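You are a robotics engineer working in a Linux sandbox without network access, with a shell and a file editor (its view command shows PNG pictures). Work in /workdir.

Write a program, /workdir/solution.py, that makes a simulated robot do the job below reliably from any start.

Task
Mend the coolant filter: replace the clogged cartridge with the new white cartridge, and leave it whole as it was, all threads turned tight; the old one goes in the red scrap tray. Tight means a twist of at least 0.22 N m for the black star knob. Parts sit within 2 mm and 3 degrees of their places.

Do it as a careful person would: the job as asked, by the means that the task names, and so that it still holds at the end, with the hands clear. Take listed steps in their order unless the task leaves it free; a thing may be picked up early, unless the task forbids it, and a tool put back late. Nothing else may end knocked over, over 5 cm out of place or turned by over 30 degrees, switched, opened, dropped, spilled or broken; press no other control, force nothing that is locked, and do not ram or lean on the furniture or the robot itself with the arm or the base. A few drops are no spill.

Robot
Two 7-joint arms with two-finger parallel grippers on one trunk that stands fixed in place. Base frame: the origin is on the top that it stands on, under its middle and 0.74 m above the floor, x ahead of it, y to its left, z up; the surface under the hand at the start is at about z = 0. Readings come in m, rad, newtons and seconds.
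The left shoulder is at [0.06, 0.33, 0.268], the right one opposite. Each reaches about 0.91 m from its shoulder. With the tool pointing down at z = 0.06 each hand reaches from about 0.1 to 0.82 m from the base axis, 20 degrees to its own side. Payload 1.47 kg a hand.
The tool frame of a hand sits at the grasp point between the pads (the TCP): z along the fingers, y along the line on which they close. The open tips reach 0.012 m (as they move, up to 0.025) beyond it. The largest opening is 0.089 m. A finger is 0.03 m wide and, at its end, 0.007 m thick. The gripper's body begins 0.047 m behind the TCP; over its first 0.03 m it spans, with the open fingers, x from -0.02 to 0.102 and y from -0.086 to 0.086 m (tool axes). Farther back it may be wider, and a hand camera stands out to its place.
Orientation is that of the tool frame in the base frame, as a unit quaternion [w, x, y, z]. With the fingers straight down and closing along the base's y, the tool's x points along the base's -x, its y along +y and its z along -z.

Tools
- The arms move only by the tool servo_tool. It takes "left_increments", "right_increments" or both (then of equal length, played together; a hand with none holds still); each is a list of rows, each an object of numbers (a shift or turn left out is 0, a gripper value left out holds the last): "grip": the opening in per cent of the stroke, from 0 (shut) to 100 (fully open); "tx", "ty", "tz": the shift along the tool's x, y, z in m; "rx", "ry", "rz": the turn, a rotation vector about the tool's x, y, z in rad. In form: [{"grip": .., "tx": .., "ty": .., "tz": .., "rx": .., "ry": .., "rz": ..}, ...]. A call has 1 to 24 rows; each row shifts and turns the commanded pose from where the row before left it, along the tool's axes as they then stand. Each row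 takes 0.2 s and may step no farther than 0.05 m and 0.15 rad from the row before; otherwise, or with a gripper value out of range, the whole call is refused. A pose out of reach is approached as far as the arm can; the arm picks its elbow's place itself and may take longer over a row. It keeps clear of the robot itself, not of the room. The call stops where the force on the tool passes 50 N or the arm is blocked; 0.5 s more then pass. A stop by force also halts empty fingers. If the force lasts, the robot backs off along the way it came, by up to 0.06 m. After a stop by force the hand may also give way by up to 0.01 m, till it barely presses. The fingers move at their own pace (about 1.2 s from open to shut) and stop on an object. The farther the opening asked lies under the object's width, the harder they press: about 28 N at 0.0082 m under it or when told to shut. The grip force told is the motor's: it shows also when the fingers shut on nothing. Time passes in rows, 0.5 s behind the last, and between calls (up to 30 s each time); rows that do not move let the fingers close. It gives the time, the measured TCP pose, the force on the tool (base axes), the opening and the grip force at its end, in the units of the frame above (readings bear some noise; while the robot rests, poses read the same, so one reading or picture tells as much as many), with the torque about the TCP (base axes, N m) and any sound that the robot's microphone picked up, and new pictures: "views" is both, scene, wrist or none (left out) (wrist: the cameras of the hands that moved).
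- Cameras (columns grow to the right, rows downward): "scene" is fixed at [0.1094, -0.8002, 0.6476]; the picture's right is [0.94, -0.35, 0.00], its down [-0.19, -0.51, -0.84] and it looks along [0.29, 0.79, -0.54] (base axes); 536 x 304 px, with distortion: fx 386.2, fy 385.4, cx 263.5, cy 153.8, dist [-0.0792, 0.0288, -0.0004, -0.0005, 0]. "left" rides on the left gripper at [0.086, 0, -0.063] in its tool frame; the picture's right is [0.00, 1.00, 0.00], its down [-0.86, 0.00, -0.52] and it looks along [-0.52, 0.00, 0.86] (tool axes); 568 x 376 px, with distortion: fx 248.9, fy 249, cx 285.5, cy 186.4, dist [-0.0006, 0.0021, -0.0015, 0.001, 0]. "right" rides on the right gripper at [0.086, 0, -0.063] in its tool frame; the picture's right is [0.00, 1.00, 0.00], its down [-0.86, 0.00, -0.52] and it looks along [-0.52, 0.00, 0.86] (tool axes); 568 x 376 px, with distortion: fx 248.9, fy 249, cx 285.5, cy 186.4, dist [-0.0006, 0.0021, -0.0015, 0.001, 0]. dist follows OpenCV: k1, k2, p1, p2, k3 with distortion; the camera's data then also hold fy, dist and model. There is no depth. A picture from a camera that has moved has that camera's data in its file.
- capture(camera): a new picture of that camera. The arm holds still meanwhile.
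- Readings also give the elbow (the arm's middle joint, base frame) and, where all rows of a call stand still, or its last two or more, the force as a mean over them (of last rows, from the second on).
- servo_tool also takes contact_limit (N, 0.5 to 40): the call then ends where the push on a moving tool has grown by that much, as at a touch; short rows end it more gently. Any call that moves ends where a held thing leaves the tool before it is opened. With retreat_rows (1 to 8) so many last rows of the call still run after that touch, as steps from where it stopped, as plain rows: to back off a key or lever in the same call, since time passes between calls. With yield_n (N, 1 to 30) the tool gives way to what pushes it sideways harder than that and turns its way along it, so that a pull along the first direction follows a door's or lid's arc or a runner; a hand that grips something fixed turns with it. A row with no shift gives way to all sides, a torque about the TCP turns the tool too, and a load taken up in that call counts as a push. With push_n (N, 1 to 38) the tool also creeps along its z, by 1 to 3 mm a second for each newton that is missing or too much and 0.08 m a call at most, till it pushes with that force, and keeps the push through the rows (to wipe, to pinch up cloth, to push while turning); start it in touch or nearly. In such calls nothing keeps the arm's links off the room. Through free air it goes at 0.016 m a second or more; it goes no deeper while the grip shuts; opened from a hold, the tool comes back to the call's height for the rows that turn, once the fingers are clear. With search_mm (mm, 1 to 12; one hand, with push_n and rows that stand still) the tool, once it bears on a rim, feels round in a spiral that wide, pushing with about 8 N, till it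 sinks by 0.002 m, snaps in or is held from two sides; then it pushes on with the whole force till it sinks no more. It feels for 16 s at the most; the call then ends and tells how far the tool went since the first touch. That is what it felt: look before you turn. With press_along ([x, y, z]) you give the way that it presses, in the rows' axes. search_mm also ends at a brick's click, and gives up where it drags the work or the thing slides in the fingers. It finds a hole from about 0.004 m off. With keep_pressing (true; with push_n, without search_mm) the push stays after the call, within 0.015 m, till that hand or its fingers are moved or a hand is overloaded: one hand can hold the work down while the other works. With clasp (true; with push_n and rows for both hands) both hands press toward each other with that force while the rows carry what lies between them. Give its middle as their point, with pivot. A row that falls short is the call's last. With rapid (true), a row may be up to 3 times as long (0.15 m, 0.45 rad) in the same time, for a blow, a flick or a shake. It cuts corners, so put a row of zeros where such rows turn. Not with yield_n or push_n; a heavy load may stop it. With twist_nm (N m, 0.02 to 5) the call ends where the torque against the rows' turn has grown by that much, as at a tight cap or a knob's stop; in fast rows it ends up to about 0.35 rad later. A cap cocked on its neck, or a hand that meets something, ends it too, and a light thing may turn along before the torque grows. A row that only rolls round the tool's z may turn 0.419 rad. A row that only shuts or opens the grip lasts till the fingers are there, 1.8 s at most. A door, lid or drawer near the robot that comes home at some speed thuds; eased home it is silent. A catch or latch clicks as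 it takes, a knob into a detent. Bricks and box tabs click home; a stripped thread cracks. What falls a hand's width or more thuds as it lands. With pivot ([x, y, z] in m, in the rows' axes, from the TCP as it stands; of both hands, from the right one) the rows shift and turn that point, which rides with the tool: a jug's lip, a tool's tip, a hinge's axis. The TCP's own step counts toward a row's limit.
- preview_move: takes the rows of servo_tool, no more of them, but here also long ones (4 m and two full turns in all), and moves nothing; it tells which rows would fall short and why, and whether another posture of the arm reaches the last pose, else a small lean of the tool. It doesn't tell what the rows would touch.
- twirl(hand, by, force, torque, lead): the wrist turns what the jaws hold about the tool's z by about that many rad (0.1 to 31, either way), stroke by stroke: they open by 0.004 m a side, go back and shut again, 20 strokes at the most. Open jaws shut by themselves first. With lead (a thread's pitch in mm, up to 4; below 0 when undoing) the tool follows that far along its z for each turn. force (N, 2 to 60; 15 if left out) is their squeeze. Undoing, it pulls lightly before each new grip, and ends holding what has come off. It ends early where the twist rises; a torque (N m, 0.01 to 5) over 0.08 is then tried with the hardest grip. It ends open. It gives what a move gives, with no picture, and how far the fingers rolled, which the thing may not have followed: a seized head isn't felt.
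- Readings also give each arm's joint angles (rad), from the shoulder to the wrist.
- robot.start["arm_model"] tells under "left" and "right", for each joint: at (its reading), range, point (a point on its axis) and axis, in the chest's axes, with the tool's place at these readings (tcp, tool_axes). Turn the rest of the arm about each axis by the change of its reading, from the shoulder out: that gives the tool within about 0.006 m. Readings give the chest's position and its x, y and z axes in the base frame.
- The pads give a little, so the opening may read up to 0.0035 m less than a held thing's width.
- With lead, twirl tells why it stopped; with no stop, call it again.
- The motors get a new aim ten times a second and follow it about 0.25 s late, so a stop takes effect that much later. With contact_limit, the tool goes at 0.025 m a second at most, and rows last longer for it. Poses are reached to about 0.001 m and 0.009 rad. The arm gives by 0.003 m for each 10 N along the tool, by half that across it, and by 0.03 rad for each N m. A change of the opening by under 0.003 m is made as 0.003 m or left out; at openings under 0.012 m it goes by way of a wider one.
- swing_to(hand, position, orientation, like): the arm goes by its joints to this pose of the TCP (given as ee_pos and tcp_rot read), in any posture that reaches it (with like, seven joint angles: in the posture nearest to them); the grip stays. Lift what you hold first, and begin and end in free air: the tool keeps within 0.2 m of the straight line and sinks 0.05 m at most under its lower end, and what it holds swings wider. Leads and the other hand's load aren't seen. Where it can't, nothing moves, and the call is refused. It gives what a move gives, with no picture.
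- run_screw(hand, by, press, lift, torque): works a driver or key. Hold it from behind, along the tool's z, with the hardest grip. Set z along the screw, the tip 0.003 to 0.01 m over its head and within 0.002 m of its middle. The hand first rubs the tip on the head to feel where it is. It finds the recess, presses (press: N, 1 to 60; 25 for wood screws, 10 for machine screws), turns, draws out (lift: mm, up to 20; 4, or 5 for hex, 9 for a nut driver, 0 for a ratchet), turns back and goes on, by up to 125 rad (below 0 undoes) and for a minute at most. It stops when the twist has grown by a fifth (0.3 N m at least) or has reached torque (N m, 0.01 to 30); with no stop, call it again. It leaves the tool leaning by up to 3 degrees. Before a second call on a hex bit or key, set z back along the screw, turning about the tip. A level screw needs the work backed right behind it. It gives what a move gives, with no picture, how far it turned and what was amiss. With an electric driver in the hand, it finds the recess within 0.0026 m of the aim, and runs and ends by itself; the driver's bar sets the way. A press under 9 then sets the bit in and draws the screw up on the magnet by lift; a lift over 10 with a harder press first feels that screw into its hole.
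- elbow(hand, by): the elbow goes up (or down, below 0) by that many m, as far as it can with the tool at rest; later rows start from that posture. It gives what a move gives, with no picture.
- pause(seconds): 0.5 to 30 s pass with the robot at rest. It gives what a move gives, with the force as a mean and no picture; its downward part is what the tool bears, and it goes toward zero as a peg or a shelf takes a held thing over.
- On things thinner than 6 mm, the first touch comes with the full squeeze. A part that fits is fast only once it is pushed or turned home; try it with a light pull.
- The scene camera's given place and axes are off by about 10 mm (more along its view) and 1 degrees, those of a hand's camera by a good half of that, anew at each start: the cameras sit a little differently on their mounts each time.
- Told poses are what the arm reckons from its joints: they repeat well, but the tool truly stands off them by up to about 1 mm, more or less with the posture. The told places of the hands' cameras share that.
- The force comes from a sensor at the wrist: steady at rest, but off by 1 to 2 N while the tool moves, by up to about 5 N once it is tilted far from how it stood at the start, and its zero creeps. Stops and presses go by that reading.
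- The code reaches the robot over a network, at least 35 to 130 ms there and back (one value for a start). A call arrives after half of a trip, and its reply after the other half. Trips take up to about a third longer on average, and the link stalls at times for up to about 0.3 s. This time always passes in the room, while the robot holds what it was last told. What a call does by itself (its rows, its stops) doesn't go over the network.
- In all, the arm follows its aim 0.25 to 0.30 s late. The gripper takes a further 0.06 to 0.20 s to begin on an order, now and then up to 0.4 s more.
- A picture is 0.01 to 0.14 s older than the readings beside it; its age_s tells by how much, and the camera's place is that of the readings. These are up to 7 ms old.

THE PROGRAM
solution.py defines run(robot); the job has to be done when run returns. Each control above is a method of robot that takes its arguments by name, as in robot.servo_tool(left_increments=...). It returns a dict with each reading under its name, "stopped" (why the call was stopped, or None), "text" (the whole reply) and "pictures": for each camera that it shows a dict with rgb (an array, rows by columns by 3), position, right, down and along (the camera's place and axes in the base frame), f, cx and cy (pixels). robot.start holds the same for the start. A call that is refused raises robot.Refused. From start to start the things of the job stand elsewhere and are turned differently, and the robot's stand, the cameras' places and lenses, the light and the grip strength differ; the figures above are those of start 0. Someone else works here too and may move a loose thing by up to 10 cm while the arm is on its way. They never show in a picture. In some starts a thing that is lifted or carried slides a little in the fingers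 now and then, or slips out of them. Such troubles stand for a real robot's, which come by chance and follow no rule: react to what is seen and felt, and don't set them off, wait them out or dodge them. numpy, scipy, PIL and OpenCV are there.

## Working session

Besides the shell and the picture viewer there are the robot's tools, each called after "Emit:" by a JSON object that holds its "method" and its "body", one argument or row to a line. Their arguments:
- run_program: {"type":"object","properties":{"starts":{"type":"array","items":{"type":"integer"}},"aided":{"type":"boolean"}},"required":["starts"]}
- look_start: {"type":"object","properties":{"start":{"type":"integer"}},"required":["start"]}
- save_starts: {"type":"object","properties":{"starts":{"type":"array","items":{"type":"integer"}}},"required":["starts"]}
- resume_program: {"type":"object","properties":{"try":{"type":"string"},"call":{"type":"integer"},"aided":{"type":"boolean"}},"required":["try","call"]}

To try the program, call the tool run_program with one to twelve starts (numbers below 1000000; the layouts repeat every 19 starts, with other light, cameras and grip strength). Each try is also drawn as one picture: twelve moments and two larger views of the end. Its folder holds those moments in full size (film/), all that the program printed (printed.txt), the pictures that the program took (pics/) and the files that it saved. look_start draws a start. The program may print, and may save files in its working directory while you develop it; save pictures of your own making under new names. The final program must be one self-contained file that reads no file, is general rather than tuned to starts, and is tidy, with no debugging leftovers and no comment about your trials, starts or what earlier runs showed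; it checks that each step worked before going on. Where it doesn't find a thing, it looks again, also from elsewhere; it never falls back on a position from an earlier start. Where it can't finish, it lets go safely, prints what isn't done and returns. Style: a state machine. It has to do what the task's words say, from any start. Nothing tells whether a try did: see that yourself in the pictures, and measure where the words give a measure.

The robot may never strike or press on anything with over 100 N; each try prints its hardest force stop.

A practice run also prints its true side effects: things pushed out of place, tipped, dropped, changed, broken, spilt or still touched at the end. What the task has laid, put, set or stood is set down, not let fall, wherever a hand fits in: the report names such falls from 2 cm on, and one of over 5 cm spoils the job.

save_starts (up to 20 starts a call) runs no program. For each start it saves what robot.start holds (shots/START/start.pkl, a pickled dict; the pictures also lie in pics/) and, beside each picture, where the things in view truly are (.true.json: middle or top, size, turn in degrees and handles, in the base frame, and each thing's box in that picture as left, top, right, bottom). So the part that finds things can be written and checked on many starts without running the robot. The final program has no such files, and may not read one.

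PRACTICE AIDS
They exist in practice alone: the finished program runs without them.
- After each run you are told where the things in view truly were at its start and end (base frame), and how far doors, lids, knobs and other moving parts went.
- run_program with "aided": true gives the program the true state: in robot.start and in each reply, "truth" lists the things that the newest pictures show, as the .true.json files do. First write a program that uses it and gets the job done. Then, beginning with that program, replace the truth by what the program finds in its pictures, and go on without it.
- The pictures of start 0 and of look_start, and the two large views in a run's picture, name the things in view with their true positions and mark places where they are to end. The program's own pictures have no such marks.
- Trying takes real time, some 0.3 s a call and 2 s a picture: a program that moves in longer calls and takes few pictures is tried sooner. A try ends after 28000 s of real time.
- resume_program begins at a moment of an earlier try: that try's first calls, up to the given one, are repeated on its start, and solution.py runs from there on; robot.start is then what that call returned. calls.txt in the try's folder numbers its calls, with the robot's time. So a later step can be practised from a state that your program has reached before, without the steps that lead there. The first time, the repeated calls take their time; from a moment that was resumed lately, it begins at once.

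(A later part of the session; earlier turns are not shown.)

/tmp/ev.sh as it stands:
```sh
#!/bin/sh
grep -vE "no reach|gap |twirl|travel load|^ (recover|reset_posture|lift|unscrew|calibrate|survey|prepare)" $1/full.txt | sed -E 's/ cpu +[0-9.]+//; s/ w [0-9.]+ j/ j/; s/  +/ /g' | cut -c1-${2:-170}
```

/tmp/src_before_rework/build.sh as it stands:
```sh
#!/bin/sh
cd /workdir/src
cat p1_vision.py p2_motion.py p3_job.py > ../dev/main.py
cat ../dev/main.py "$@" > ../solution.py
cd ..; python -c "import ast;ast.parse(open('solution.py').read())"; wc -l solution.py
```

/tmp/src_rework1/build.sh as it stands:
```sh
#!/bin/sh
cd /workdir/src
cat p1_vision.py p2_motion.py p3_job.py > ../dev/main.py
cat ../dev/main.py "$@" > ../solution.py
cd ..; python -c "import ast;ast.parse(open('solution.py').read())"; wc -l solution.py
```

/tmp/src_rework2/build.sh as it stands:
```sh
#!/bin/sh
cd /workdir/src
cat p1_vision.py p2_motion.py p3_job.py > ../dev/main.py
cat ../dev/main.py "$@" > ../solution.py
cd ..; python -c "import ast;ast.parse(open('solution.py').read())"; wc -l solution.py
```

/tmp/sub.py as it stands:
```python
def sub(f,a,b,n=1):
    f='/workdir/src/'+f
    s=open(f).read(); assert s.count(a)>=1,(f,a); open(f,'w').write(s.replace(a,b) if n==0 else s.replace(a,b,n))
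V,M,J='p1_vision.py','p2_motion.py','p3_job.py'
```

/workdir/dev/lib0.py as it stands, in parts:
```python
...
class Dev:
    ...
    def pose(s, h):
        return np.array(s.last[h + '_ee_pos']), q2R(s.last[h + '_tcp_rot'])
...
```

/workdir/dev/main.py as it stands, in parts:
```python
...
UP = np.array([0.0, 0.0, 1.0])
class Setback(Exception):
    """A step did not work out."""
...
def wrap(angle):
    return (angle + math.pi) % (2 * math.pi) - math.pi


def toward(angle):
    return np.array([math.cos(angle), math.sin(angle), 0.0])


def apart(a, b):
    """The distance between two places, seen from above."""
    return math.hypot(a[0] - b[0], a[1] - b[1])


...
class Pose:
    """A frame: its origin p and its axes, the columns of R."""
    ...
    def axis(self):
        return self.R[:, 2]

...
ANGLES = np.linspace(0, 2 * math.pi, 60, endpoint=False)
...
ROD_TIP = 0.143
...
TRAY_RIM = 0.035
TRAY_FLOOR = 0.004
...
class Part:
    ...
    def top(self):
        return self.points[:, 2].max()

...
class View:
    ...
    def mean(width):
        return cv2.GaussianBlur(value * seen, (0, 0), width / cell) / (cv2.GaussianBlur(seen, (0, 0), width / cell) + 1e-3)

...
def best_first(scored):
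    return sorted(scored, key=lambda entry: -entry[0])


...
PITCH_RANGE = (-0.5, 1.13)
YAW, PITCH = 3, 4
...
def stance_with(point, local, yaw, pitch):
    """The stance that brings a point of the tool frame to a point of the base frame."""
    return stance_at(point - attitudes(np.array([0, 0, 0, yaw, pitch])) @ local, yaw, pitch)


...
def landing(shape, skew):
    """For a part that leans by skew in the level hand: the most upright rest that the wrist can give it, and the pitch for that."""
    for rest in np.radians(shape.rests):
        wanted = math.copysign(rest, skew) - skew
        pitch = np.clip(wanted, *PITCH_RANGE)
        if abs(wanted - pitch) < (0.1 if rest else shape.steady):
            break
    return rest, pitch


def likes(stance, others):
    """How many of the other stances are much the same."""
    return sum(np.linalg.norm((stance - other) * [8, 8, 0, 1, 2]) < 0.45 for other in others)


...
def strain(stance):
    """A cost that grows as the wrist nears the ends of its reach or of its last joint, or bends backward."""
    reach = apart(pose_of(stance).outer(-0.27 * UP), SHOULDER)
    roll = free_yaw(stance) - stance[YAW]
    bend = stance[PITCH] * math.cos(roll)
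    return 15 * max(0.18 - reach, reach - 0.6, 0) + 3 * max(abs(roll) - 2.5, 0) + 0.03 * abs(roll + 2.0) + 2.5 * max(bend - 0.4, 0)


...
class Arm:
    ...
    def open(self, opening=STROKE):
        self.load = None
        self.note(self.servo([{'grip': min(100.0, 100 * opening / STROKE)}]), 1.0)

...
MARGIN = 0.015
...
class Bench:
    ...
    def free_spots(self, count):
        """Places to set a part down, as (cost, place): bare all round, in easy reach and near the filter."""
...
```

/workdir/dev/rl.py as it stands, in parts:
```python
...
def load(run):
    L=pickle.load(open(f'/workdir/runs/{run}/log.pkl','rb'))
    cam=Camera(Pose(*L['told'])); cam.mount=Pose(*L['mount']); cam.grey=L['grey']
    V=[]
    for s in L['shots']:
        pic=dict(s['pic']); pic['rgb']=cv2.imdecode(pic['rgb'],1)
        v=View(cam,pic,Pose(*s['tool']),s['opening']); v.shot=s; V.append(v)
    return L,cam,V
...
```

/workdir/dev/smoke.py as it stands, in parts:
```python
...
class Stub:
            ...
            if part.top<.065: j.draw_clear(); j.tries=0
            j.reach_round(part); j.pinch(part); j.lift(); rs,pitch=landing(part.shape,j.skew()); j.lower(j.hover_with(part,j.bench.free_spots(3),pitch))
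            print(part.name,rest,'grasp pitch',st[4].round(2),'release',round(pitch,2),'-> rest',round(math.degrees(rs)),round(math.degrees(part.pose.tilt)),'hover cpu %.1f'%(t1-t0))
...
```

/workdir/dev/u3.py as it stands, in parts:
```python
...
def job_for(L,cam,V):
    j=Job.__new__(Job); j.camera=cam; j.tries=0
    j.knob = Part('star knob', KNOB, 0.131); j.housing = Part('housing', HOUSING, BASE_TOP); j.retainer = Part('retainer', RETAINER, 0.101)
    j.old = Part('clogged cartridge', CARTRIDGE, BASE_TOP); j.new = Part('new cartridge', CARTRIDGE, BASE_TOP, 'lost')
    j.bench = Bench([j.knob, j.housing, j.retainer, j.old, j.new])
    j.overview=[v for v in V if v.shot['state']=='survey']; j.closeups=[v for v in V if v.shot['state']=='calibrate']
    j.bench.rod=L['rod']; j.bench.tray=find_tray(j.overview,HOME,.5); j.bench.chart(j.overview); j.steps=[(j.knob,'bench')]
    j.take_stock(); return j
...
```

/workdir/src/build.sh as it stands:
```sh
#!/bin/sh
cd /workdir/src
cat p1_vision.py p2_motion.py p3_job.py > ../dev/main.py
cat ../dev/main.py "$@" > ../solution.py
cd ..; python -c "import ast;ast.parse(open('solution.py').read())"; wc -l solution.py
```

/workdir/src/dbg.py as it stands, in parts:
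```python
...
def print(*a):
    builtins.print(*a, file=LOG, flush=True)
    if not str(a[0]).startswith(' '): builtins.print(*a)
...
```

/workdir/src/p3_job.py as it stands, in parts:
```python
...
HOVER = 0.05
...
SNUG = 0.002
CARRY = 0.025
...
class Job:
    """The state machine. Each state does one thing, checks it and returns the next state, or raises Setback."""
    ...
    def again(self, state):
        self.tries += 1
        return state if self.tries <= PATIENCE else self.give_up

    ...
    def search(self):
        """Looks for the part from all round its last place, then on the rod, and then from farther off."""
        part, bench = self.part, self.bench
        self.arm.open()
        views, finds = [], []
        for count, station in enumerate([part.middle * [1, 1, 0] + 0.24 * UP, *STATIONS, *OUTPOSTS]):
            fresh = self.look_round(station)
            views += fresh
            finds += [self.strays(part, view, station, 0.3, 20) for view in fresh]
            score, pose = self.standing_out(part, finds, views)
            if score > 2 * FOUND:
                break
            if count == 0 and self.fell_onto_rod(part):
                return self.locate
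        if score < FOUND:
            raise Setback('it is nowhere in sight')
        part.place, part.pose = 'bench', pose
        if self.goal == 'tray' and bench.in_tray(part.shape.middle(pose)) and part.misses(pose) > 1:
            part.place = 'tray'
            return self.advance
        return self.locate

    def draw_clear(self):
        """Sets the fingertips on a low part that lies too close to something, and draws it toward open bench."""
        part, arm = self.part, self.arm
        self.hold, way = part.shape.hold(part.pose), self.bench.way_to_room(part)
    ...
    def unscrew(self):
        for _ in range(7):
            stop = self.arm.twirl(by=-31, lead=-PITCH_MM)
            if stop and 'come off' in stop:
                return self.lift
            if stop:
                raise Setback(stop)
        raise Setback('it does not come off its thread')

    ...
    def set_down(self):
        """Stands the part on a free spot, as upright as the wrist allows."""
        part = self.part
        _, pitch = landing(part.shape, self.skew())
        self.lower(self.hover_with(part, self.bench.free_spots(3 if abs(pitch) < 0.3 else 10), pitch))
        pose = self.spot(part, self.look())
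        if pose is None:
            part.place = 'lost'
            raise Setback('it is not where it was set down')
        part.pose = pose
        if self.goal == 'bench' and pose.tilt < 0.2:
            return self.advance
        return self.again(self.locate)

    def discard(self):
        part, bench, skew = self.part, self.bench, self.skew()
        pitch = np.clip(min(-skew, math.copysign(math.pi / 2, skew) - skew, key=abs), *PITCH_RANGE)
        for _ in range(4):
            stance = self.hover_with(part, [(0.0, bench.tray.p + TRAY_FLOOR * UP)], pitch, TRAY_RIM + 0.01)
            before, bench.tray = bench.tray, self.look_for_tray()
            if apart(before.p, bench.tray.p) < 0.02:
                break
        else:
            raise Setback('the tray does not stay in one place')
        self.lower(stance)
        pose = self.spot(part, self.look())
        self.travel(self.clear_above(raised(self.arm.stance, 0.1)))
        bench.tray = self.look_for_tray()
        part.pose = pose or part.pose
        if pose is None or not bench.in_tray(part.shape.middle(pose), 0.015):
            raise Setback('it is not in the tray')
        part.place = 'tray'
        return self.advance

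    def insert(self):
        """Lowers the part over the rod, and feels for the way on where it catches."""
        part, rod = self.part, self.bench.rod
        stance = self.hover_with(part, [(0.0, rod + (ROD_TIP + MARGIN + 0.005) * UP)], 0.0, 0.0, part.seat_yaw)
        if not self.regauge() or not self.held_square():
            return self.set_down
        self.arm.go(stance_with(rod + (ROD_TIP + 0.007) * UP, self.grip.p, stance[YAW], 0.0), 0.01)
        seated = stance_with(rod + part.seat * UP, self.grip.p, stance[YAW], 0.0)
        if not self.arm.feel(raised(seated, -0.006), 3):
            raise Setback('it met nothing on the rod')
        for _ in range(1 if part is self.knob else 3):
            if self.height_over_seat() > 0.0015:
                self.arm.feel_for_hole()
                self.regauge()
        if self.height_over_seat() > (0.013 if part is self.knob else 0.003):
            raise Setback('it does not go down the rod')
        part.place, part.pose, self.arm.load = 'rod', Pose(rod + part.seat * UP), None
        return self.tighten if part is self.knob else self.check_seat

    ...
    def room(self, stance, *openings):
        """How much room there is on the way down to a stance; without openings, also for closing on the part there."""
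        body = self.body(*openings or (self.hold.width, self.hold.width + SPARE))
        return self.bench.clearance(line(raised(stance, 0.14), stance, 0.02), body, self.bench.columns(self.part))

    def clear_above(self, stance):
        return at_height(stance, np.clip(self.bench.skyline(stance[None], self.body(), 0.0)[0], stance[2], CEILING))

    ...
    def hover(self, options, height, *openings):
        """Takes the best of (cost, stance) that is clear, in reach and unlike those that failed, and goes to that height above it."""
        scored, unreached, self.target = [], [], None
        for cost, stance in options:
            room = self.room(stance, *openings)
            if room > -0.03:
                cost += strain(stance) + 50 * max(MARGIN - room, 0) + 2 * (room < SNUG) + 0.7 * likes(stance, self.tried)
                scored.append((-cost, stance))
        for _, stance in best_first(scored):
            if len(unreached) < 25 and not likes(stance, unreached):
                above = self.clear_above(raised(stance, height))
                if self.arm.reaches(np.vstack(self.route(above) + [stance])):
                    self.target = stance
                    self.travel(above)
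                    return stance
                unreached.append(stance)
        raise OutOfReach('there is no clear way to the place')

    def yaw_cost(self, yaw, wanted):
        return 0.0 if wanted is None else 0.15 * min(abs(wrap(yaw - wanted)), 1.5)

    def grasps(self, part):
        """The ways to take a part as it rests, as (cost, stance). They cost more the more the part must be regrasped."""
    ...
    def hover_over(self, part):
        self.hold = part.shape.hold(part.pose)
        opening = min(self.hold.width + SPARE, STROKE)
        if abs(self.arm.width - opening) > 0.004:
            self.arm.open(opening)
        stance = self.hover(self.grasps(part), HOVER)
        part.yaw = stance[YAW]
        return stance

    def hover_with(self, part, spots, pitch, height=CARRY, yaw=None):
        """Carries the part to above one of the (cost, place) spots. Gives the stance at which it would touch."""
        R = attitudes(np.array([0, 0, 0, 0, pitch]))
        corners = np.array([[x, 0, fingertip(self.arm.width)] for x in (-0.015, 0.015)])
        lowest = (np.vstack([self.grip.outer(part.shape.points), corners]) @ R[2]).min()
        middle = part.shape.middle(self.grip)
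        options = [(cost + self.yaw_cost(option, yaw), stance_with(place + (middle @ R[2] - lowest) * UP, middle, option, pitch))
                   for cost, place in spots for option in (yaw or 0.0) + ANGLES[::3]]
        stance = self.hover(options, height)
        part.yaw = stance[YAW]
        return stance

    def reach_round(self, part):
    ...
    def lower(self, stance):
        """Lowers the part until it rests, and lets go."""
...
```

```bash
cd /workdir/runs; /tmp/ev.sh 030_start217 150 | awk '/DROP new/{f=1} f' | head -150
```

```text
 DROP new cartridge insert [ 0.248 -0.095 0.226 -0.314 0. ]
 insert new cartridge t 751 [ 0.26 -0.05 0.23 -0.311 -0.001] j [1.0, -0.4, -0.1, 2.5, -0.0, 1.1, -1.8]
new cartridge: it slipped out of the fingers
 hover [ 0.26 -0.05 0.108 -0.314 0. ] room 39
 on_rod #61 NONE true [0.018, -0.2, 0.021] tilt 90 
 locate new cartridge t 758 [ 0.26 -0.05 0.158 -0.314 -0. ] j [1.0, -0.3, -0.1, 2.6, -0.0, 0.9, -1.8]
new cartridge: it is not where it was expected
 locate new cartridge t 762 [ 0.26 -0.05 0.25 -0.314 -0.001] j [1.0, -0.4, -0.1, 2.4, -0.0, 1.2, -1.8]
 ranked 1.05 [ 0.033 -0.194 0.021] tilt 89.1 err [14.5, 6.2, 0.1] true tilt 90
 on_rod #65 NONE true [0.018, -0.2, 0.021] tilt 90 
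 ranked 1.81 [ 0.02 -0.2 0.021] tilt 90.1 err [1.9, 0.4, -0.1] true tilt 90
 search new cartridge t 818 [ 0.27 -0.1 0.38 -4.611 0.352] j [0.6, -0.3, 0.3, 1.9, -0.1, 1.8, 2.4]
 hover [ 0.018 -0.194 0.035 -1.241 -0.26 ] room 10
 spot #69 [ 0.018 -0.201 0.02 ] tilt 89.7 err [0.1, -0.9, -0.6] true tilt 90 share 0.85
 locate new cartridge t 839 [ 0.018 -0.194 0.195 -1.242 -0.26 ] j [1.9, -1.0, -0.0, 2.8, -0.0, 1.6, -0.0]
 hover [ 0.016 -0.196 0.034 -1.243 -0.26 ] room 11
 grasp new cartridge t 851 [ 0.016 -0.195 0.034 -1.243 -0.259] j [1.9, -0.6, 0.0, 3.2, 0.0, 0.8, -0.0]
 DROP new cartridge set_down [ 0.22 -0.213 0.071 -1.648 -0. ]
 set_down new cartridge t 862 [ 0.245 -0.238 0.072 -1.705 0.035] j [0.9, -0.9, -0.7, 3.1, -0.6, 0.8, -0.6]
new cartridge: it slipped out of the fingers
 locate new cartridge t 871 [ 0.245 -0.238 0.25 -1.705 0.035] j [1.0, -1.1, -0.4, 2.7, -0.3, 1.5, -0.6]
 ranked 1.89 [ 0.277 -0.216 0.021] tilt 89.8 err [0.4, -0.3, -0.5] true tilt 90
 search new cartridge t 893 [ 0.294 -0.217 0.24 -4.791 0.353] j [0.4, -0.6, 0.3, 2.5, -0.1, 1.4, 2.3]
 hover [ 0.278 -0.211 0.034 -1.666 -0.26 ] room 12
 spot #74 [ 0.277 -0.217 0.021] tilt 89.6 err [-0.0, -0.6, -0.2] true tilt 90 share 0.83
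 locate new cartridge t 914 [ 0.278 -0.211 0.084 -1.667 -0.26 ] j [0.8, -0.4, -0.2, 2.8, -0.3, 0.9, -0.6]
 hover [ 0.278 -0.211 0.034 -1.661 -0.26 ] room 12
 grasp new cartridge t 921 [ 0.278 -0.211 0.034 -1.662 -0.259] j [0.8, -0.2, -0.2, 2.9, -0.4, 0.7, -0.5]
 DROP new cartridge set_down [ 0.287 -0.467 0.152 -2.02 0.147]
 set_down new cartridge t 930 [ 0.262 -0.505 0.129 -2.079 0.215] j [0.1, -0.9, -1.0, 2.8, -0.6, 1.1, -1.4]
new cartridge: it slipped out of the fingers
 locate new cartridge t 936 [ 0.262 -0.506 0.25 -2.079 0.216] j [0.1, -1.0, -0.7, 2.5, -0.4, 1.4, -1.4]
 ranked 0.34 [ 0.287 -0.423 0.021] tilt 94.2 err [-5.3, 32.3, -89.2] true tilt 90
 on_rod #79 NONE true [0.292, -0.455, 0.11] tilt 90 
 ranked 0.65 [ 0.25 -0.093 0.02 ] tilt 92.4 err [-41.9, 362.0, -89.8] true tilt 90
 ranked 0.76 [ 0.254 -0.099 0.021] tilt 90.5 err [-37.6, 356.1, -89.1] true tilt 90
 ranked 0.68 [ 0.27 -0.011 0.021] tilt 89.6 err [-21.5, 443.9, -89.1] true tilt 90
 ranked 0.68 [ 0.27 -0.011 0.021] tilt 89.6 err [-21.5, 443.9, -89.1] true tilt 90
 ranked 0.68 [ 0.27 -0.011 0.021] tilt 89.6 err [-21.5, 443.9, -89.1] true tilt 90
 search new cartridge t 1129 [ 0.25 -0.62 0.26 -6.333 0.352] j [-1.3, -0.3, 0.4, 2.2, -0.2, 1.4, 2.3]
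 hover [ 0.279 -0.011 0.033 -3.139 -0.5 ] room -28
 spot #95 NONE true [0.292, -0.455, 0.11] tilt 90 
 locate new cartridge t 1160 [ 0.279 -0.011 0.18 -3.138 -0.499] j [0.1, 0.1, 0.7, 2.1, 0.3, 1.3, 0.7]
new cartridge: it is not where it was expected
 locate new cartridge t 1164 [ 0.279 -0.011 0.25 -3.138 -0.498] j [0.1, -0.0, 0.7, 2.0, 0.3, 1.5, 0.7]
 ranked 0.37 [0.105 0.109 0.024] tilt 93.2 err [-186.8, 563.8, -85.5] true tilt 90
 on_rod #99 NONE true [0.292, -0.455, 0.11] tilt 90 
 ranked 0.63 [ 0.271 -0.089 0.021] tilt 91.2 err [-21.5, 365.6, -89.1] true tilt 90
 ranked 0.64 [ 0.271 -0.089 0.021] tilt 91.2 err [-21.5, 365.6, -89.1] true tilt 90
 ranked 0.62 [0.171 0.062 0.021] tilt 87.9 err [-120.6, 517.4, -89.0] true tilt 90
 ranked 0.62 [0.171 0.062 0.021] tilt 87.9 err [-120.6, 517.4, -89.0] true tilt 90
 ranked 0.62 [0.171 0.062 0.021] tilt 87.9 err [-120.6, 517.4, -89.0] true tilt 90
 search new cartridge t 1370 [ 0.25 -0.62 0.26 -6.43 0.35] j [-1.0, -0.2, 0.2, 2.2, -0.2, 1.5, 2.5]
 hover [ 0.168 0.058 0.035 0.976 -0.26 ] room 1
 spot #115 NONE true [0.292, -0.455, 0.11] tilt 90 
 locate new cartridge t 1406 [ 0.168 0.058 0.085 0.974 -0.26 ] j [1.2, -0.1, 0.1, 2.7, -0.3, 0.3, -2.6]
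new cartridge: it is not where it was expected
 locate new cartridge t 1415 [ 0.168 0.058 0.25 0.973 -0.26 ] j [1.2, -0.4, 0.1, 2.5, -0.1, 0.9, -2.7]
 ranked 0.56 [ 0.249 -0.008 0.021] tilt 88.2 err [-43.4, 446.9, -89.2] true tilt 90
 on_rod #119 NONE true [0.292, -0.455, 0.11] tilt 90 
 ranked 0.63 [ 0.25 -0.009 0.02 ] tilt 91.6 err [-41.5, 446.2, -89.6] true tilt 90
 ranked 0.68 [ 0.271 -0.089 0.021] tilt 88.2 err [-21.2, 365.8, -89.1] true tilt 90
 ranked 0.66 [ 0.271 -0.089 0.021] tilt 88.2 err [-21.2, 365.8, -89.1] true tilt 90
 ranked 0.68 [ 0.703 -0.763 0.021] tilt 87.6 err [411.2, -308.2, -88.7] true tilt 90
 ranked 0.68 [ 0.703 -0.763 0.021] tilt 87.6 err [411.2, -308.2, -88.7] true tilt 90
 search new cartridge t 1614 [ 0.25 -0.62 0.261 -6.23 0.35 ] j [-1.4, -0.3, 0.6, 2.2, -0.1, 1.4, 2.2]
 locate new cartridge t 1630 [ 0.25 -0.62 0.261 -6.228 0.35 ] j [-1.4, -0.3, 0.6, 2.2, -0.1, 1.4, 2.2]
new cartridge: there is no clear way to the place
 locate new cartridge t 1642 [ 0.27 -0.1 0.38 0.002 0.002] j [0.9, -0.5, -0.0, 2.1, -0.0, 1.6, -2.3]
 ranked 0.58 [ 0.823 -0.691 0.021] tilt 90.9 err [531.4, -236.3, -89.1] true tilt 90
 on_rod #138 NONE true [0.292, -0.455, 0.11] tilt 90 
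 ranked 0.58 [ 0.823 -0.691 0.021] tilt 90.9 err [531.4, -236.3, -89.1] true tilt 90
 ranked 0.72 [ 0.27 -0.089 0.021] tilt 88.7 err [-21.5, 365.8, -89.1] true tilt 90
 ranked 0.67 [ 0.27 -0.089 0.021] tilt 88.7 err [-21.5, 365.8, -89.1] true tilt 90
 ranked 0.67 [ 0.27 -0.089 0.021] tilt 88.7 err [-21.5, 365.8, -89.1] true tilt 90
 ranked 0.67 [ 0.27 -0.089 0.021] tilt 88.7 err [-21.5, 365.8, -89.1] true tilt 90
 search new cartridge t 1851 [ 0.25 -0.62 0.26 -6.331 0.35 ] j [-1.4, -0.3, 0.5, 2.2, -0.1, 1.4, 2.3]
 hover [ 0.279 -0.089 0.033 -3.127 -0.5 ] room -28
 spot #154 NONE true [0.292, -0.455, 0.11] tilt 90 
 locate new cartridge t 1885 [ 0.279 -0.089 0.18 -3.128 -0.502] j [-0.1, -0.1, 0.7, 2.3, 0.4, 1.4, 0.4]
new cartridge: it is not where it was expected
 locate new cartridge t 1890 [ 0.279 -0.089 0.25 -3.128 -0.502] j [-0.1, -0.2, 0.7, 2.1, 0.4, 1.6, 0.4]
 ranked 0.37 [ 0.298 -0.418 0.021] tilt 89.6 err [6.3, 37.0, -88.9] true tilt 90
 on_rod #158 NONE true [0.292, -0.455, 0.11] tilt 90 
 ranked 0.54 [ 0.25 -0.099 0.02 ] tilt 92.7 err [-41.8, 355.6, -89.9] true tilt 90
 ranked 0.66 [ 0.25 -0.09 0.021] tilt 88.2 err [-42.1, 364.7, -89.1] true tilt 90
 ranked 0.63 [ 0.25 -0.09 0.021] tilt 88.2 err [-42.1, 364.7, -89.1] true tilt 90
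 ranked 0.63 [ 0.25 -0.09 0.021] tilt 88.2 err [-42.1, 364.7, -89.1] true tilt 90
 ranked 0.63 [ 0.25 -0.09 0.021] tilt 88.2 err [-42.1, 364.7, -89.1] true tilt 90
 search new cartridge t 2094 [ 0.25 -0.621 0.26 -6.431 0.35 ] j [-1.6, -0.3, 0.7, 2.2, -0.1, 1.4, 2.4]
 hover [ 0.241 -0.09 0.033 0.003 -0.5 ] room -28
 spot #174 NONE true [0.292, -0.455, 0.11] tilt 90 
 locate new cartridge t 2129 [ 0.241 -0.09 0.18 0.003 -0.5 ] j [1.1, -0.7, 0.1, 2.9, -0.6, 0.9, -1.6]
new cartridge: it is not where it was expected
 locate new cartridge t 2133 [ 0.241 -0.09 0.25 0.003 -0.5 ] j [1.2, -0.8, 0.0, 2.7, -0.5, 1.1, -1.7]
 ranked 0.34 [ 0.448 -0.119 0.032] tilt 0.0 err [156.2, 336.3, -78.0] true tilt 90
 on_rod #178 NONE true [0.292, -0.455, 0.11] tilt 90 
 ranked 0.58 [ 0.25 -0.091 0.02 ] tilt 92.4 err [-42.0, 364.5, -90.0] true tilt 90
 ranked 0.63 [ 0.271 -0.089 0.021] tilt 91.1 err [-21.0, 365.5, -89.1] true tilt 90
 ranked 0.60 [ 0.271 -0.089 0.021] tilt 91.1 err [-21.0, 365.5, -89.1] true tilt 90
 ranked 0.79 [ 0.267 -0.457 0.021] tilt 88.3 err [-25.3, -1.7, -89.1] true tilt 90
 ranked 0.72 [ 0.267 -0.457 0.021] tilt 88.3 err [-25.3, -1.7, -89.1] true tilt 90
 search new cartridge t 2338 [ 0.25 -0.62 0.26 -6.231 0.351] j [-1.1, -0.3, 0.2, 2.2, -0.2, 1.4, 2.3]
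 hover [ 0.263 -0.464 0.031 -2.085 0.8 ] room -26
 spot #194 [ 0.161 -0.28 0.02 ] tilt 89.9 err [3.0, -3.1, -1.3] true tilt 90 share 0.90
 hover [ 0.162 -0.279 0.033 -2.448 -0.26 ] room 22
 spot #195 [ 0.085 -0.189 0.021] tilt 90.2 err [-0.2, 0.5, -0.3] true tilt 90 share 0.87
 hover [ 0.086 -0.188 0.034 -2.459 -0.26 ] room 37
 spot #196 [ 0.085 -0.189 0.021] tilt 90.4 err [0.0, 0.3, -0.0] true tilt 90 share 0.86
 locate new cartridge t 2388 [ 0.086 -0.188 0.084 -2.459 -0.261] j [1.9, -1.2, -0.9, 3.1, -0.7, 1.3, 1.1]
 hover [ 0.086 -0.188 0.035 -2.452 -0.26 ] room 38
 grasp new cartridge t 2396 [ 0.086 -0.188 0.035 -2.452 -0.26 ] j [1.9, -0.9, -1.1, 3.1, -0.9, 1.0, 1.1]
 hover [ 0.299 -0.219 0.035 -0.628 -0.265] room 46
 spot #198 [ 0.304 -0.217 0.021] tilt 90.3 err [0.2, 0.1, -0.3] true tilt 90 share 0.80
 set_down new cartridge t 2410 [ 0.3 -0.22 0.085 -0.632 -0.263] j [1.3, -0.7, -0.8, 3.0, -1.0, 0.9, -1.2]
Not done: new cartridge onto the filter, retainer onto the filter, housing onto the filter, star knob onto the filter, knob tightened.
 give_up new cartridge t 2420 [ 0.299 -0.22 0.25 -0.631 -0.263] j [1.3, -1.0, -0.5, 2.6, -0.7, 1.5, -1.4]
```

```bash
cd /workdir; python3 - <<'E'
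exec(open('/tmp/sub.py').read())
sub(M,'''        wanted = math.copysign(rest, skew) - skew
        pitch = np.clip(wanted, *PITCH_RANGE)
''','''        wanted = min(wrap(rest - skew), wrap(-rest - skew), key=lambda angle: abs(angle - np.mean(PITCH_RANGE)))
        pitch = np.clip(wanted, *PITCH_RANGE)
''')
E
src/build.sh; cd dev; cat > u17.py <<'E'
from smoke import *
L,cam,V=load('030_start220'); j0=job_for(L,cam,V); r=Stub(V[0].picture); j=Job(r); j.camera=cam; j.bench=j0.bench; j.bench.parts[:]=[j.knob,j.housing,j.retainer,j.old,j.new]
for p in j.bench.parts: p.pose=Pose(j.bench.rod+p.seat*UP)
j.new.place='bench'; j.new.pose=j0.new.pose; j.ready=True
j.knob.place=j.housing.place='bench'; j.knob.pose=Pose([.34,-.28,0]); j.housing.pose=Pose([.32,-.42,0])
part=j.retainer; j.steps=[(part,'bench')]; part.place='bench'; part.pose=Pose(*V[78].shot['pose']); part.yaw=-1.26; j.hold=part.shape.lying
for c,st in j.grasps(part):
    skew=wrap(math.atan2(part.pose.axis @ toward(st[3]), part.pose.axis[2]) - st[4])
    print('%.2f'%c,st.round(2),'room %.3f strain %.2f'%(j.room(st),strain(st)),round(skew,2),np.round(landing(part.shape,skew),2))
E
python u17.py; grep "no reach" ../runs/030_start220/full.txt | tail -3 | cut -c1-250
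```

```text
1580 solution.py
2.34 [ 0.46 -0.34  0.03 -4.41  0.  ] room 0.060 strain 0.10 2.17 [ 2.11 -0.06]
2.11 [ 0.46 -0.34  0.03 -1.26  0.  ] room 0.044 strain 0.00 -2.17 [2.11 0.06]
2.38 [ 0.46 -0.35  0.03 -4.41 -0.26] room 0.056 strain 0.10 2.43 [ 2.11 -0.32]
0.82 [ 0.46 -0.34  0.03 -1.26 -0.26] room -0.008 strain 0.00 -1.91 [0.   1.13]
2.38 [ 0.46 -0.34  0.03 -4.41  0.26] room -0.008 strain 0.10 1.91 [2.11 0.2 ]
2.15 [ 0.46 -0.35  0.03 -1.26  0.26] room 0.056 strain 0.00 -2.43 [2.11 0.32]
2.53 [ 0.46 -0.35  0.03 -4.41 -0.5 ] room 0.056 strain 0.10 2.67 [ 2.11 -0.5 ]
0.68 [ 0.46 -0.34  0.03 -1.26 -0.5 ] room -0.069 strain 0.00 -1.67 [0.   1.13]
2.47 [ 0.46 -0.34  0.03 -4.41  0.5 ] room -0.069 strain 0.10 1.67 [2.11 0.44]
2.25 [ 0.46 -0.35  0.03 -1.26  0.5 ] room 0.056 strain 0.00 -2.67 [2.11 0.56]
1.32 [ 0.46 -0.33  0.03 -4.41  0.8 ] room -0.058 strain 0.10 1.37 [ 0.  -0.5]
2.34 [ 0.46 -0.35  0.03 -1.26  0.8 ] room 0.057 strain 0.00 -2.97 [2.11 0.86]
1.04 [ 0.46 -0.33  0.03 -4.41  1.13] room -0.066 strain 0.10 1.04 [ 0.  -0.5]
4.39 [ 0.46 -0.36  0.03 -1.26  1.13] room 0.004 strain 0.00 2.98 [2.11 1.13]
```

```bash
cd /workdir; python3 - <<'E'
exec(open('/tmp/sub.py').read())
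sub(J,'''        """Stands the part on a free spot, as upright as the wrist allows."""
        part = self.part
        _, pitch = landing(part.shape, self.skew())
        self.lower(self.hover_with(part, self.bench.free_spots(3 if abs(pitch) < 0.3 else 10), pitch))
''','''        """Stands the part on a free spot, as upright as the wrist allows. If it has to lie, the wrist gets room to lean toward its top."""
        part, skew = self.part, self.skew()
        rest, pitch = landing(part.shape, skew)
        options = self.placings(part, self.bench.free_spots(10 if rest or abs(pitch) > 0.3 else 3), pitch)
        if rest:
            lean = math.copysign(0.5, wrap(skew + pitch))
            options = [(cost + min(self.crowding(np.r_[stance[:PITCH], lean]), 2), stance) for cost, stance in options]
        stance = self.hover(options, CARRY)
        self.lower(stance)
''')
sub(J,'''            return self.advance
        return self.again(self.locate)

    def discard''','''            return self.advance
        if pose.tilt >= 0.2:
            self.tried.append(stance)
        return self.again(self.locate)

    def discard''')
sub(J,"stance = self.hover_with(part, [(0.0, bench.tray.p + TRAY_FLOOR * UP)], pitch, TRAY_RIM + 0.01)",
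      "stance = self.hover(self.placings(part, [(0.0, bench.tray.p + TRAY_FLOOR * UP)], pitch), TRAY_RIM + 0.01)")
sub(J,"stance = self.hover_with(part, [(0.0, rod + (ROD_TIP + MARGIN + 0.005) * UP)], 0.0, 0.0, part.seat_yaw)",
      "stance = self.hover(self.placings(part, [(0.0, rod + (ROD_TIP + MARGIN + 0.005) * UP)], 0.0, part.seat_yaw), 0.0)")
sub(J,'''    def hover_with(self, part, spots, pitch, height=CARRY, yaw=None):
        """Carries the part to above one of the (cost, place) spots. Gives the stance at which it would touch."""''',
'''    def placings(self, part, spots, pitch, yaw=None):
        """The ways to bring the held part down onto one of the (cost, place) spots, as (cost, stance)."""''')
sub(J,'''        options = [(cost + self.yaw_cost(option, yaw), stance_with(place + (middle @ R[2] - lowest) * UP, middle, option, pitch))
                   for cost, place in spots for option in (yaw or 0.0) + ANGLES[::3]]
        stance = self.hover(options, height)
        part.yaw = stance[YAW]
        return stance
''','''        return [(cost + self.yaw_cost(option, yaw), stance_with(place + (middle @ R[2] - lowest) * UP, middle, option, pitch))
                for cost, place in spots for option in (yaw or 0.0) + ANGLES[::3]]
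''')
sub(J,'''        stance = self.hover(self.grasps(part), HOVER)
        part.yaw = stance[YAW]
        return stance
''','''        return self.hover(self.grasps(part), HOVER)
''')
sub(J,'''        scored, unreached, self.target = [], [], None
        for cost, stance in options:
            room = self.room(stance, *openings)
            if room > -0.03:
                cost += strain(stance) + 50 * max(MARGIN - room, 0) + 2 * (room < SNUG) + 0.7 * likes(stance, self.tried)
                scored.append((-cost, stance))
        for _, stance in best_first(scored):
            if len(unreached) < 25 and not likes(stance, unreached):
''','''        unreached, self.target = [], None
        scored = [(-cost - self.crowding(stance, *openings) - strain(stance) - 0.7 * likes(stance, self.tried), stance) for cost, stance in options]
        for score, stance in best_first(scored):
            if score > -math.inf and len(unreached) < 25 and not likes(stance, unreached):
''')
sub(J,'''                    self.target = stance
''','''                    self.target, self.part.yaw = stance, stance[YAW]
''')
sub(J,'''    def clear_above(self''','''    def crowding(self, stance, *openings):
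        room = self.room(stance, *openings)
        return 50 * max(MARGIN - room, 0) + 2 * (room < SNUG) if room > -0.03 else math.inf

    def clear_above(self''')
E
grep -n "\.yaw\b" src/*.py | cut -c1-160; grep -n hover_with src/*.py dev/smoke.py | cut -c1-80
```

```text
src/p1_vision.py:211:        return (self.yaw or 0.0) + ANGLES[::3]
src/p3_job.py:218:            part.seat_yaw = part.yaw
src/p3_job.py:313:        knob.yaw = None
src/p3_job.py:559:                    self.target, self.part.yaw = stance, stance[YAW]
src/p3_job.py:586:                options.append((cost + self.yaw_cost(yaw, part.yaw), stance_with(point, local, yaw, pitch)))
src/x_plant.py:22:        s.lower(s.hover_with(part, [(0.0, p) for p in places],
dev/smoke.py:29:            j.reach_round(part); j.pinch(part); j.lift(); rs,pit
```

```bash
cd /workdir; sed -n 15,30p src/x_plant.py; sed -i 's/j.lower(j.hover_with(part,j.bench.free_spots(3),pitch))/j.spot=lambda p,v: p.pose; j.goal_=0; j.tries=0; j.tried=[]; j.steps.append(j.steps[0]); j.set_down()/' dev/smoke.py; src/build.sh; cd dev; python smoke.py; cd ../runs; grep -B22 -A8 "force on the tool" 030_start223/full.txt | cut -c1-190
```

```text
        return super().again(state) if s.arm.reply['t'] < 2200 else s.give_up
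    def plant(s):
        part, bench, arm = s.part, s.bench, s.arm
        places = GRID.reshape(-1, 3); d = lookup(bench.to_covered, places)
        ok = (np.abs(d - part.shape.radius - 0.045) < 0.004) & (places[:, 0] > 0.15) & (np.linalg.norm((places - bench.rod)[:, :2], axis=1) < 0.3) & (bench.to_known(places) > 0.03) & ((np.linalg.norm(places[:, :2] - SHOULDER, axis=1) > 0.2) | (s.rng.random() < 0.3))
        places = places[ok]; places = places[s.rng.permutation(len(places))[:2]]
        pitch = 1.13 if s.rng.random() < (0.9 if part.shape.height > 0.05 else 0.5) else 0.0
        s.lower(s.hover_with(part, [(0.0, p) for p in places], pitch))
        for _ in range(2):
            pose = s.spot(part, s.look())
            if pose is None: break
            part.pose = pose; s.hold = part.shape.hold(pose)
            if part.top > 0.065: break
            gx, gy = np.gradient(cv2.GaussianBlur(bench.to_covered, (0, 0), 2)); way = -np.array([lookup(gx, part.middle), lookup(gy, part.middle)]); way /= np.linalg.norm(way)
            dist = lookup(bench.to_covered, part.points).min() + 0.005
            if dist < 0.008: break
1582 solution.py
star knob 0 grasp pitch 0.0 release 0.0 -> rest 0 0 hover cpu 0.1
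star knob 51 grasp pitch 0.26 release 0.89 -> rest 0 0 hover cpu 0.0
star knob 90 grasp pitch 0.26 release 1.13 -> rest 0 0 hover cpu 0.0
star knob 180 grasp pitch -0.5 release 1.07 -> rest 90 90 hover cpu 0.2
housing 0 grasp pitch 0.0 release 0.0 -> rest 0 0 hover cpu 0.1
housing 90 grasp pitch 0.26 release 0.0 -> rest 90 90 hover cpu 0.0
housing 180 grasp pitch -0.5 release 1.07 -> rest 90 90 hover cpu 0.1
retainer 0 grasp pitch 0.0 release 0.0 -> rest 0 0 hover cpu 0.1
retainer 121 grasp pitch 0.26 release 1.13 -> rest 0 0 hover cpu 0.0
retainer 180 grasp pitch 0.0 release 1.03 -> rest 121 121 hover cpu 0.1
clogged cartridge 0 grasp pitch 0.0 release 0.0 -> rest 0 0 hover cpu 0.1
clogged cartridge 90 grasp pitch 0.0 release 1.13 -> rest 0 0 hover cpu 0.0
      twirl [ 0.2594 -0.0497  0.1662] -13.963 None
      twirl [ 0.2599 -0.0494  0.1698] -12.566 None
      twirl [ 0.2593 -0.0502  0.1786] -12.566 it has come off its thread and is still held
 unscrew     star knob         t   311 cpu  0.1 [ 0.259 -0.05   0.179  1.399  0.003] w 0.0348 j [2.1, -0.8, -1.0, 2.5, -0.7, 1.2, -3.0]
      gap 24.3 foot off [-0.1, -0.4]
    regauge #21 True slide [-0.2, -0.0, 3.0] [ 0.259 -0.05   0.167] tilt 0.6 err [-0.7, -0.1, 0.8] true tilt 0 over seat 24.3
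 lift        star knob         t   314 cpu  0.1 [ 0.259 -0.05   0.19   1.399  0.004] w 0.0348 j [2.1, -0.7, -1.0, 2.5, -0.6, 1.2, -3.1]
      travel load [16, 15, 68] z [19, 19, 19, 19, 18, 18, 17, 14, 12, 9, 6, 6, 6, 6, 6, 6, 6, 6, 6, 6, 6]
  DROP star knob set_down [ 0.259 -0.05   0.195  1.399  0.004]
 set_down    star knob         t   321 cpu  0.3 [ 0.263 -0.082  0.195  1.165  0.001] w 0.0 j [2.0, -0.8, -0.9, 2.5, -0.7, 1.3, -2.8]
star knob: it slipped out of the fingers
 recover     star knob         t   324 cpu  0.0 [ 0.263 -0.082  0.25   1.165  0.002] w 0.0 j [2.0, -0.9, -0.8, 2.4, -0.6, 1.4, -2.9]
 locate      star knob         t   324 cpu  0.0 [ 0.263 -0.082  0.25   1.165  0.002] w 0.0 j [2.0, -0.9, -0.8, 2.4, -0.6, 1.4, -2.9]
    ranked 0.79 [0.159 0.192 0.022] tilt 90.2 err [-101.4, 242.4, -127.7] true tilt 0
    on_rod #25 [ 0.259 -0.05   0.15 ] tilt 0.0 err [-0.5, 0.3, 0.3] true tilt 0 over seat 7.9
 search      star knob         t   378 cpu 16.1 [ 0.26  -0.05   0.2   -0.189  0.001] w 0.0888 j [1.3, -0.4, -0.3, 2.5, -0.1, 1.0, -1.9]
      hover [ 0.259 -0.05   0.17   0.132  0.   ] room 100
    on_rod #26 [ 0.26 -0.05  0.15] tilt 0.0 err [-0.5, 0.5, 0.2] true tilt 0 over seat 7.7
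 locate      star knob         t   382 cpu  0.3 [ 0.259 -0.05   0.22   0.132 -0.   ] w 0.0599 j [1.3, -0.4, -0.3, 2.5, -0.2, 1.1, -2.2]
      hover [ 0.26  -0.05   0.17   0.121  0.   ] room 100
 grasp       star knob         t   388 cpu  0.0 [ 0.26  -0.05   0.169  0.121 -0.   ] w 0.0348 j [1.3, -0.4, -0.4, 2.6, -0.2, 0.9, -2.2]
      twirl [ 0.2604 -0.0473  0.1704] -13.806 None
      twirl [ 0.2675 -0.0533  0.1721] -4.206 the force on the tool passed its limit at 50 N (the readings are from after the stop); the commanded pose is now the measured one
 unscrew     star knob         t   502 cpu  0.0 [ 0.268 -0.053  0.172 -0.456  0.001] w 0.0335 j [1.6, -0.4, -0.6, 2.5, -0.3, 1.0, -1.5]
star knob: the force on the tool passed its limit at 50 N (the readings are from after the stop); the commanded pose is now the measured one
 recover     star knob         t   507 cpu  0.0 [ 0.268 -0.054  0.25  -0.459 -0.001] w 0.0597 j [1.6, -0.5, -0.5, 2.4, -0.3, 1.2, -1.5]
      hover [ 0.26  -0.05   0.17  -0.507  0.   ] room 100
    on_rod #27 [ 0.26  -0.049  0.15 ] tilt 0.0 err [-0.3, 0.7, -0.1] true tilt 0 over seat 7.4
 locate      star knob         t   510 cpu  0.5 [ 0.259 -0.049  0.219 -0.506 -0.   ] w 0.0597 j [1.4, -0.5, -0.4, 2.5, -0.2, 1.1, -1.5]
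      hover [ 0.26  -0.049  0.169 -0.648  0.   ] room 100
 grasp       star knob         t   516 cpu  0.0 [ 0.26  -0.049  0.169 -0.648 -0.   ] w 0.0348 j [1.4, -0.4, -0.4, 2.6, -0.2, 0.9, -1.4]
      twirl [ 0.2594 -0.0494  0.1746] -2.094 it has come off its thread and is still held
 unscrew     star knob         t   524 cpu  0.0 [ 0.259 -0.049  0.175  1.442 -0.003] w 0.0348 j [2.2, -0.8, -1.1, 2.5, -0.8, 1.2, -3.0]
```

```bash
cd /workdir/runs; python3 - <<'E'
import glob,re,numpy as np
out=[]
for f in sorted(glob.glob('0[23]*/full.txt')):
    t=open(f).read(); m=re.search(r'rod \[ ?([-\d.]+) +([-\d.]+)',t)
    if not m: continue
    rod=np.array(m.groups(),float)
    for m in re.finditer(r'twirl \[ ?([-\d.]+) +([-\d.]+) +([-\d.]+) *\] ([-\d.]+) (.*)',t):
        out.append((np.linalg.norm(np.array(m.groups()[:2],float)-rod)*1e3,f[:14],m.group(3),m.group(4),m.group(5)[:40]))
out.sort(); print(len(out)); 
for o in out[-14:]: print(o)
import collections; print(collections.Counter((o[4],float(o[3])>0) for o in out))
E
```

```text
385
(np.float64(1.0198039027185577), '030_start223/f', '0.1614', '15.708', 'None')
(np.float64(1.1180339887499133), '027_start68/fu', '0.1632', '16.755', 'None')
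(np.float64(1.140175425099127), '025_start67/fu', '0.1617', '16.057', 'None')
(np.float64(1.1401754250991476), '029_start204/f', '0.165', '21.118', 'None')
(np.float64(1.166190378969059), '030_start212/f', '0.1716', '15.882', 'None')
(np.float64(1.2041594578792536), '029_start203/f', '0.1639', '20.944', 'None')
(np.float64(1.2206555615733587), '027_start65/fu', '0.1613', '16.057', 'None')
(np.float64(1.3453624047073718), '020_start39/fu', '0.1753', '-12.566', 'it has come off its thread and is still ')
(np.float64(1.4000000000000123), '027_start60/fu', '0.1721', '-12.566', 'it has come off its thread and is still ')
(np.float64(1.4142135623731074), '029_start207/f', '0.1617', '3.159', 'the twist at the wrist rose to the torqu')
(np.float64(1.4866068747318437), '030_start218/f', '0.1657', '21.118', 'None')
(np.float64(1.581138830084191), '022_start60/fu', '0.1721', '-12.566', 'it has come off its thread and is still ')
(np.float64(2.469817807045695), '030_start223/f', '0.1704', '-13.806', 'None')
(np.float64(8.814193099768131), '030_start223/f', '0.1721', '-4.206', 'the force on the tool passed its limit a')
Counter({('None', False): 137, ('None', True): 89, ('the twist at the wrist rose to the torqu', True): 80, ('it has come off its thread and is still ', False): 70, ('the twist at the wrist rose to the torqu', False): 8, ('the force on the tool passed its limit a', False): 1})
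```

```bash
cd /workdir; grep -h -B3 -E "twirl .* -[0-9.]+ the twist" runs/0[23]*/full.txt | cut -c1-150 | head -24; python3 - <<'E'
exec(open('/tmp/sub.py').read())
sub(J,'''            if stop:
                raise Setback(stop)
        raise Setback('it does not come off its thread')''','''            if stop or apart(self.arm.tool.p, self.bench.rod) > 0.002:
                raise Setback(stop or 'the hand has drifted off the rod')
        raise Setback('it does not come off its thread')''')
sub('x_plant.py',"s.lower(s.hover_with(part, [(0.0, p) for p in places], pitch))","s.lower(s.hover(s.placings(part, [(0.0, p) for p in places], pitch), CARRY))")
E
cd runs; /tmp/ev.sh 030_start215 150 | grep -B6 -A6 "not where"
```

```text
 hover [ 0.436 -0.149 0.063 -1.596 0.8 ] room 15
 DRAW star knob [ 0.431 -0.151 0.018] hand [-11.1, -34.2]
 draw_clear star knob t 392 [ 0.422 -0.19 0.102 -1.602 0.801] j [0.4, 0.0, -0.4, 2.6, 1.1, 0.9, -2.4]
 hover [ 0.421 -0.185 0.032 -2.644 0.26 ] room 8
 spot #26 NONE true [0.422, -0.174, 0.012] tilt 0 
 locate star knob t 399 [ 0.421 -0.185 0.235 -2.642 0.26 ] j [0.1, -0.5, 0.3, 2.5, 0.2, 0.8, -0.3]
star knob: it is not where it was expected
 locate star knob t 402 [ 0.421 -0.185 0.25 -2.64 0.26 ] j [0.1, -0.5, 0.3, 2.5, 0.2, 0.9, -0.3]
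 ranked 1.59 [ 0.422 -0.173 0.011] tilt 0.0 err [0.3, 0.7, -0.6] true tilt 0
 search star knob t 423 [ 0.42 -0.185 0.24 -4.86 0.35 ] j [0.1, -0.1, 0.4, 2.1, -0.2, 1.4, 2.3]
 hover [ 0.422 -0.173 0.031 -4.758 0. ] room 17
 spot #30 [ 0.422 -0.173 0.011] tilt 0.0 err [-0.1, 1.0, -0.6] true tilt 0 share 0.78
 locate star knob t 440 [ 0.422 -0.173 0.085 -4.758 0.001] j [0.1, 0.0, 0.3, 2.5, -0.0, 0.6, 2.0]
--
 DROP new cartridge insert [ 0.285 -0.086 0.226 -0.393 -0. ]
 insert new cartridge t 715 [ 0.259 -0.05 0.228 -0.309 -0.004] j [0.7, -0.4, 0.2, 2.5, 0.1, 1.1, -2.0]
new cartridge: it slipped out of the fingers
 hover [ 0.26 -0.05 0.108 -0.628 0. ] room 39
 on_rod #58 NONE true [0.306, -0.146, 0.021] tilt 90 
 locate new cartridge t 721 [ 0.259 -0.05 0.158 -0.629 0. ] j [0.7, -0.3, 0.3, 2.6, 0.1, 0.9, -1.7]
new cartridge: it is not where it was expected
 locate new cartridge t 726 [ 0.259 -0.05 0.25 -0.63 0.001] j [0.7, -0.5, 0.3, 2.4, 0.1, 1.2, -1.7]
 ranked 1.74 [ 0.306 -0.146 0.021] tilt 88.8 err [0.3, 0.2, -0.2] true tilt 90
 search new cartridge t 746 [ 0.26 -0.05 0.24 -4.489 0.351] j [0.2, -0.3, 0.8, 2.2, -0.0, 1.4, 2.3]
 hover [ 0.307 -0.147 0.034 -1.258 0.26 ] room 17
 spot #62 [ 0.306 -0.146 0.021] tilt 89.4 err [-0.3, 0.4, 0.1] true tilt 90 share 0.96
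 locate new cartridge t 767 [ 0.307 -0.148 0.084 -1.258 0.259] j [0.8, -0.3, -0.3, 2.9, 0.3, 0.6, -1.6]
```

```bash
cd /workdir; cat src/build.sh; ls src dev runs | head -120; wc -l src/*.py
```

```text
#!/bin/sh
cd /workdir/src
cat p1_vision.py p2_motion.py p3_job.py > ../dev/main.py
cat ../dev/main.py "$@" > ../solution.py
cd ..; python -c "import ast;ast.parse(open('solution.py').read())"; wc -l solution.py
dev:
armlib.py
c1.py
c2.py
c3.py
c4.py
c5.py
c6.py
c7.py
c8.py
c9.py
cal.pkl
data.py
dv.py
e1.py
e2.py
e3.py
e4.py
e5.py
e6.py
e7.py
e8.py
e9.py
lib0.py
main.py
main_old.py
mont.py
ov.py
rl.py
smoke.py
t1.py
t2.py
t3.py
u1.py
u10.py
u11.py
u12.py
u13.py
u14.py
u15.py
u16.py
u17.py
u2.py
u3.py
u4.py
u5.py
u6.py
u7.py
u8.py
u9.py
v1.py
vis.py

runs:
002_start2
003_start2
004_start2
005_start2
006_start2
007_start11
008_start4
009_start0
009_start1
009_start3
009_start4
009_start5
009_start6
010_start10
010_start11
010_start12
010_start13
010_start14
010_start15
010_start16
010_start17
010_start18
010_start7
010_start8
010_start9
011_start7
012_start7
013_start7
014_start7
015_start12
015_start7
016_start0
016_start1
016_start10
016_start5
017_start11
017_start3
018_start13
018_start18
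018_start2
018_start4
019_start21
019_start22
019_start23
019_start25
019_start26
019_start27
019_start28
019_start30
019_start31
019_start32
019_start33
019_start37
020_start30
020_start38
020_start39
020_start40
020_start41
020_start43
020_start44
020_start45
020_start47
020_start53
020_start54
020_start55
021_start100
   91 src/dbg.py
  576 src/p1_vision.py
  345 src/p2_motion.py
  661 src/p3_job.py
   27 src/x_drop.py
   12 src/x_flip.py
   43 src/x_plant.py
   15 src/x_torque.py
 1770 total
```

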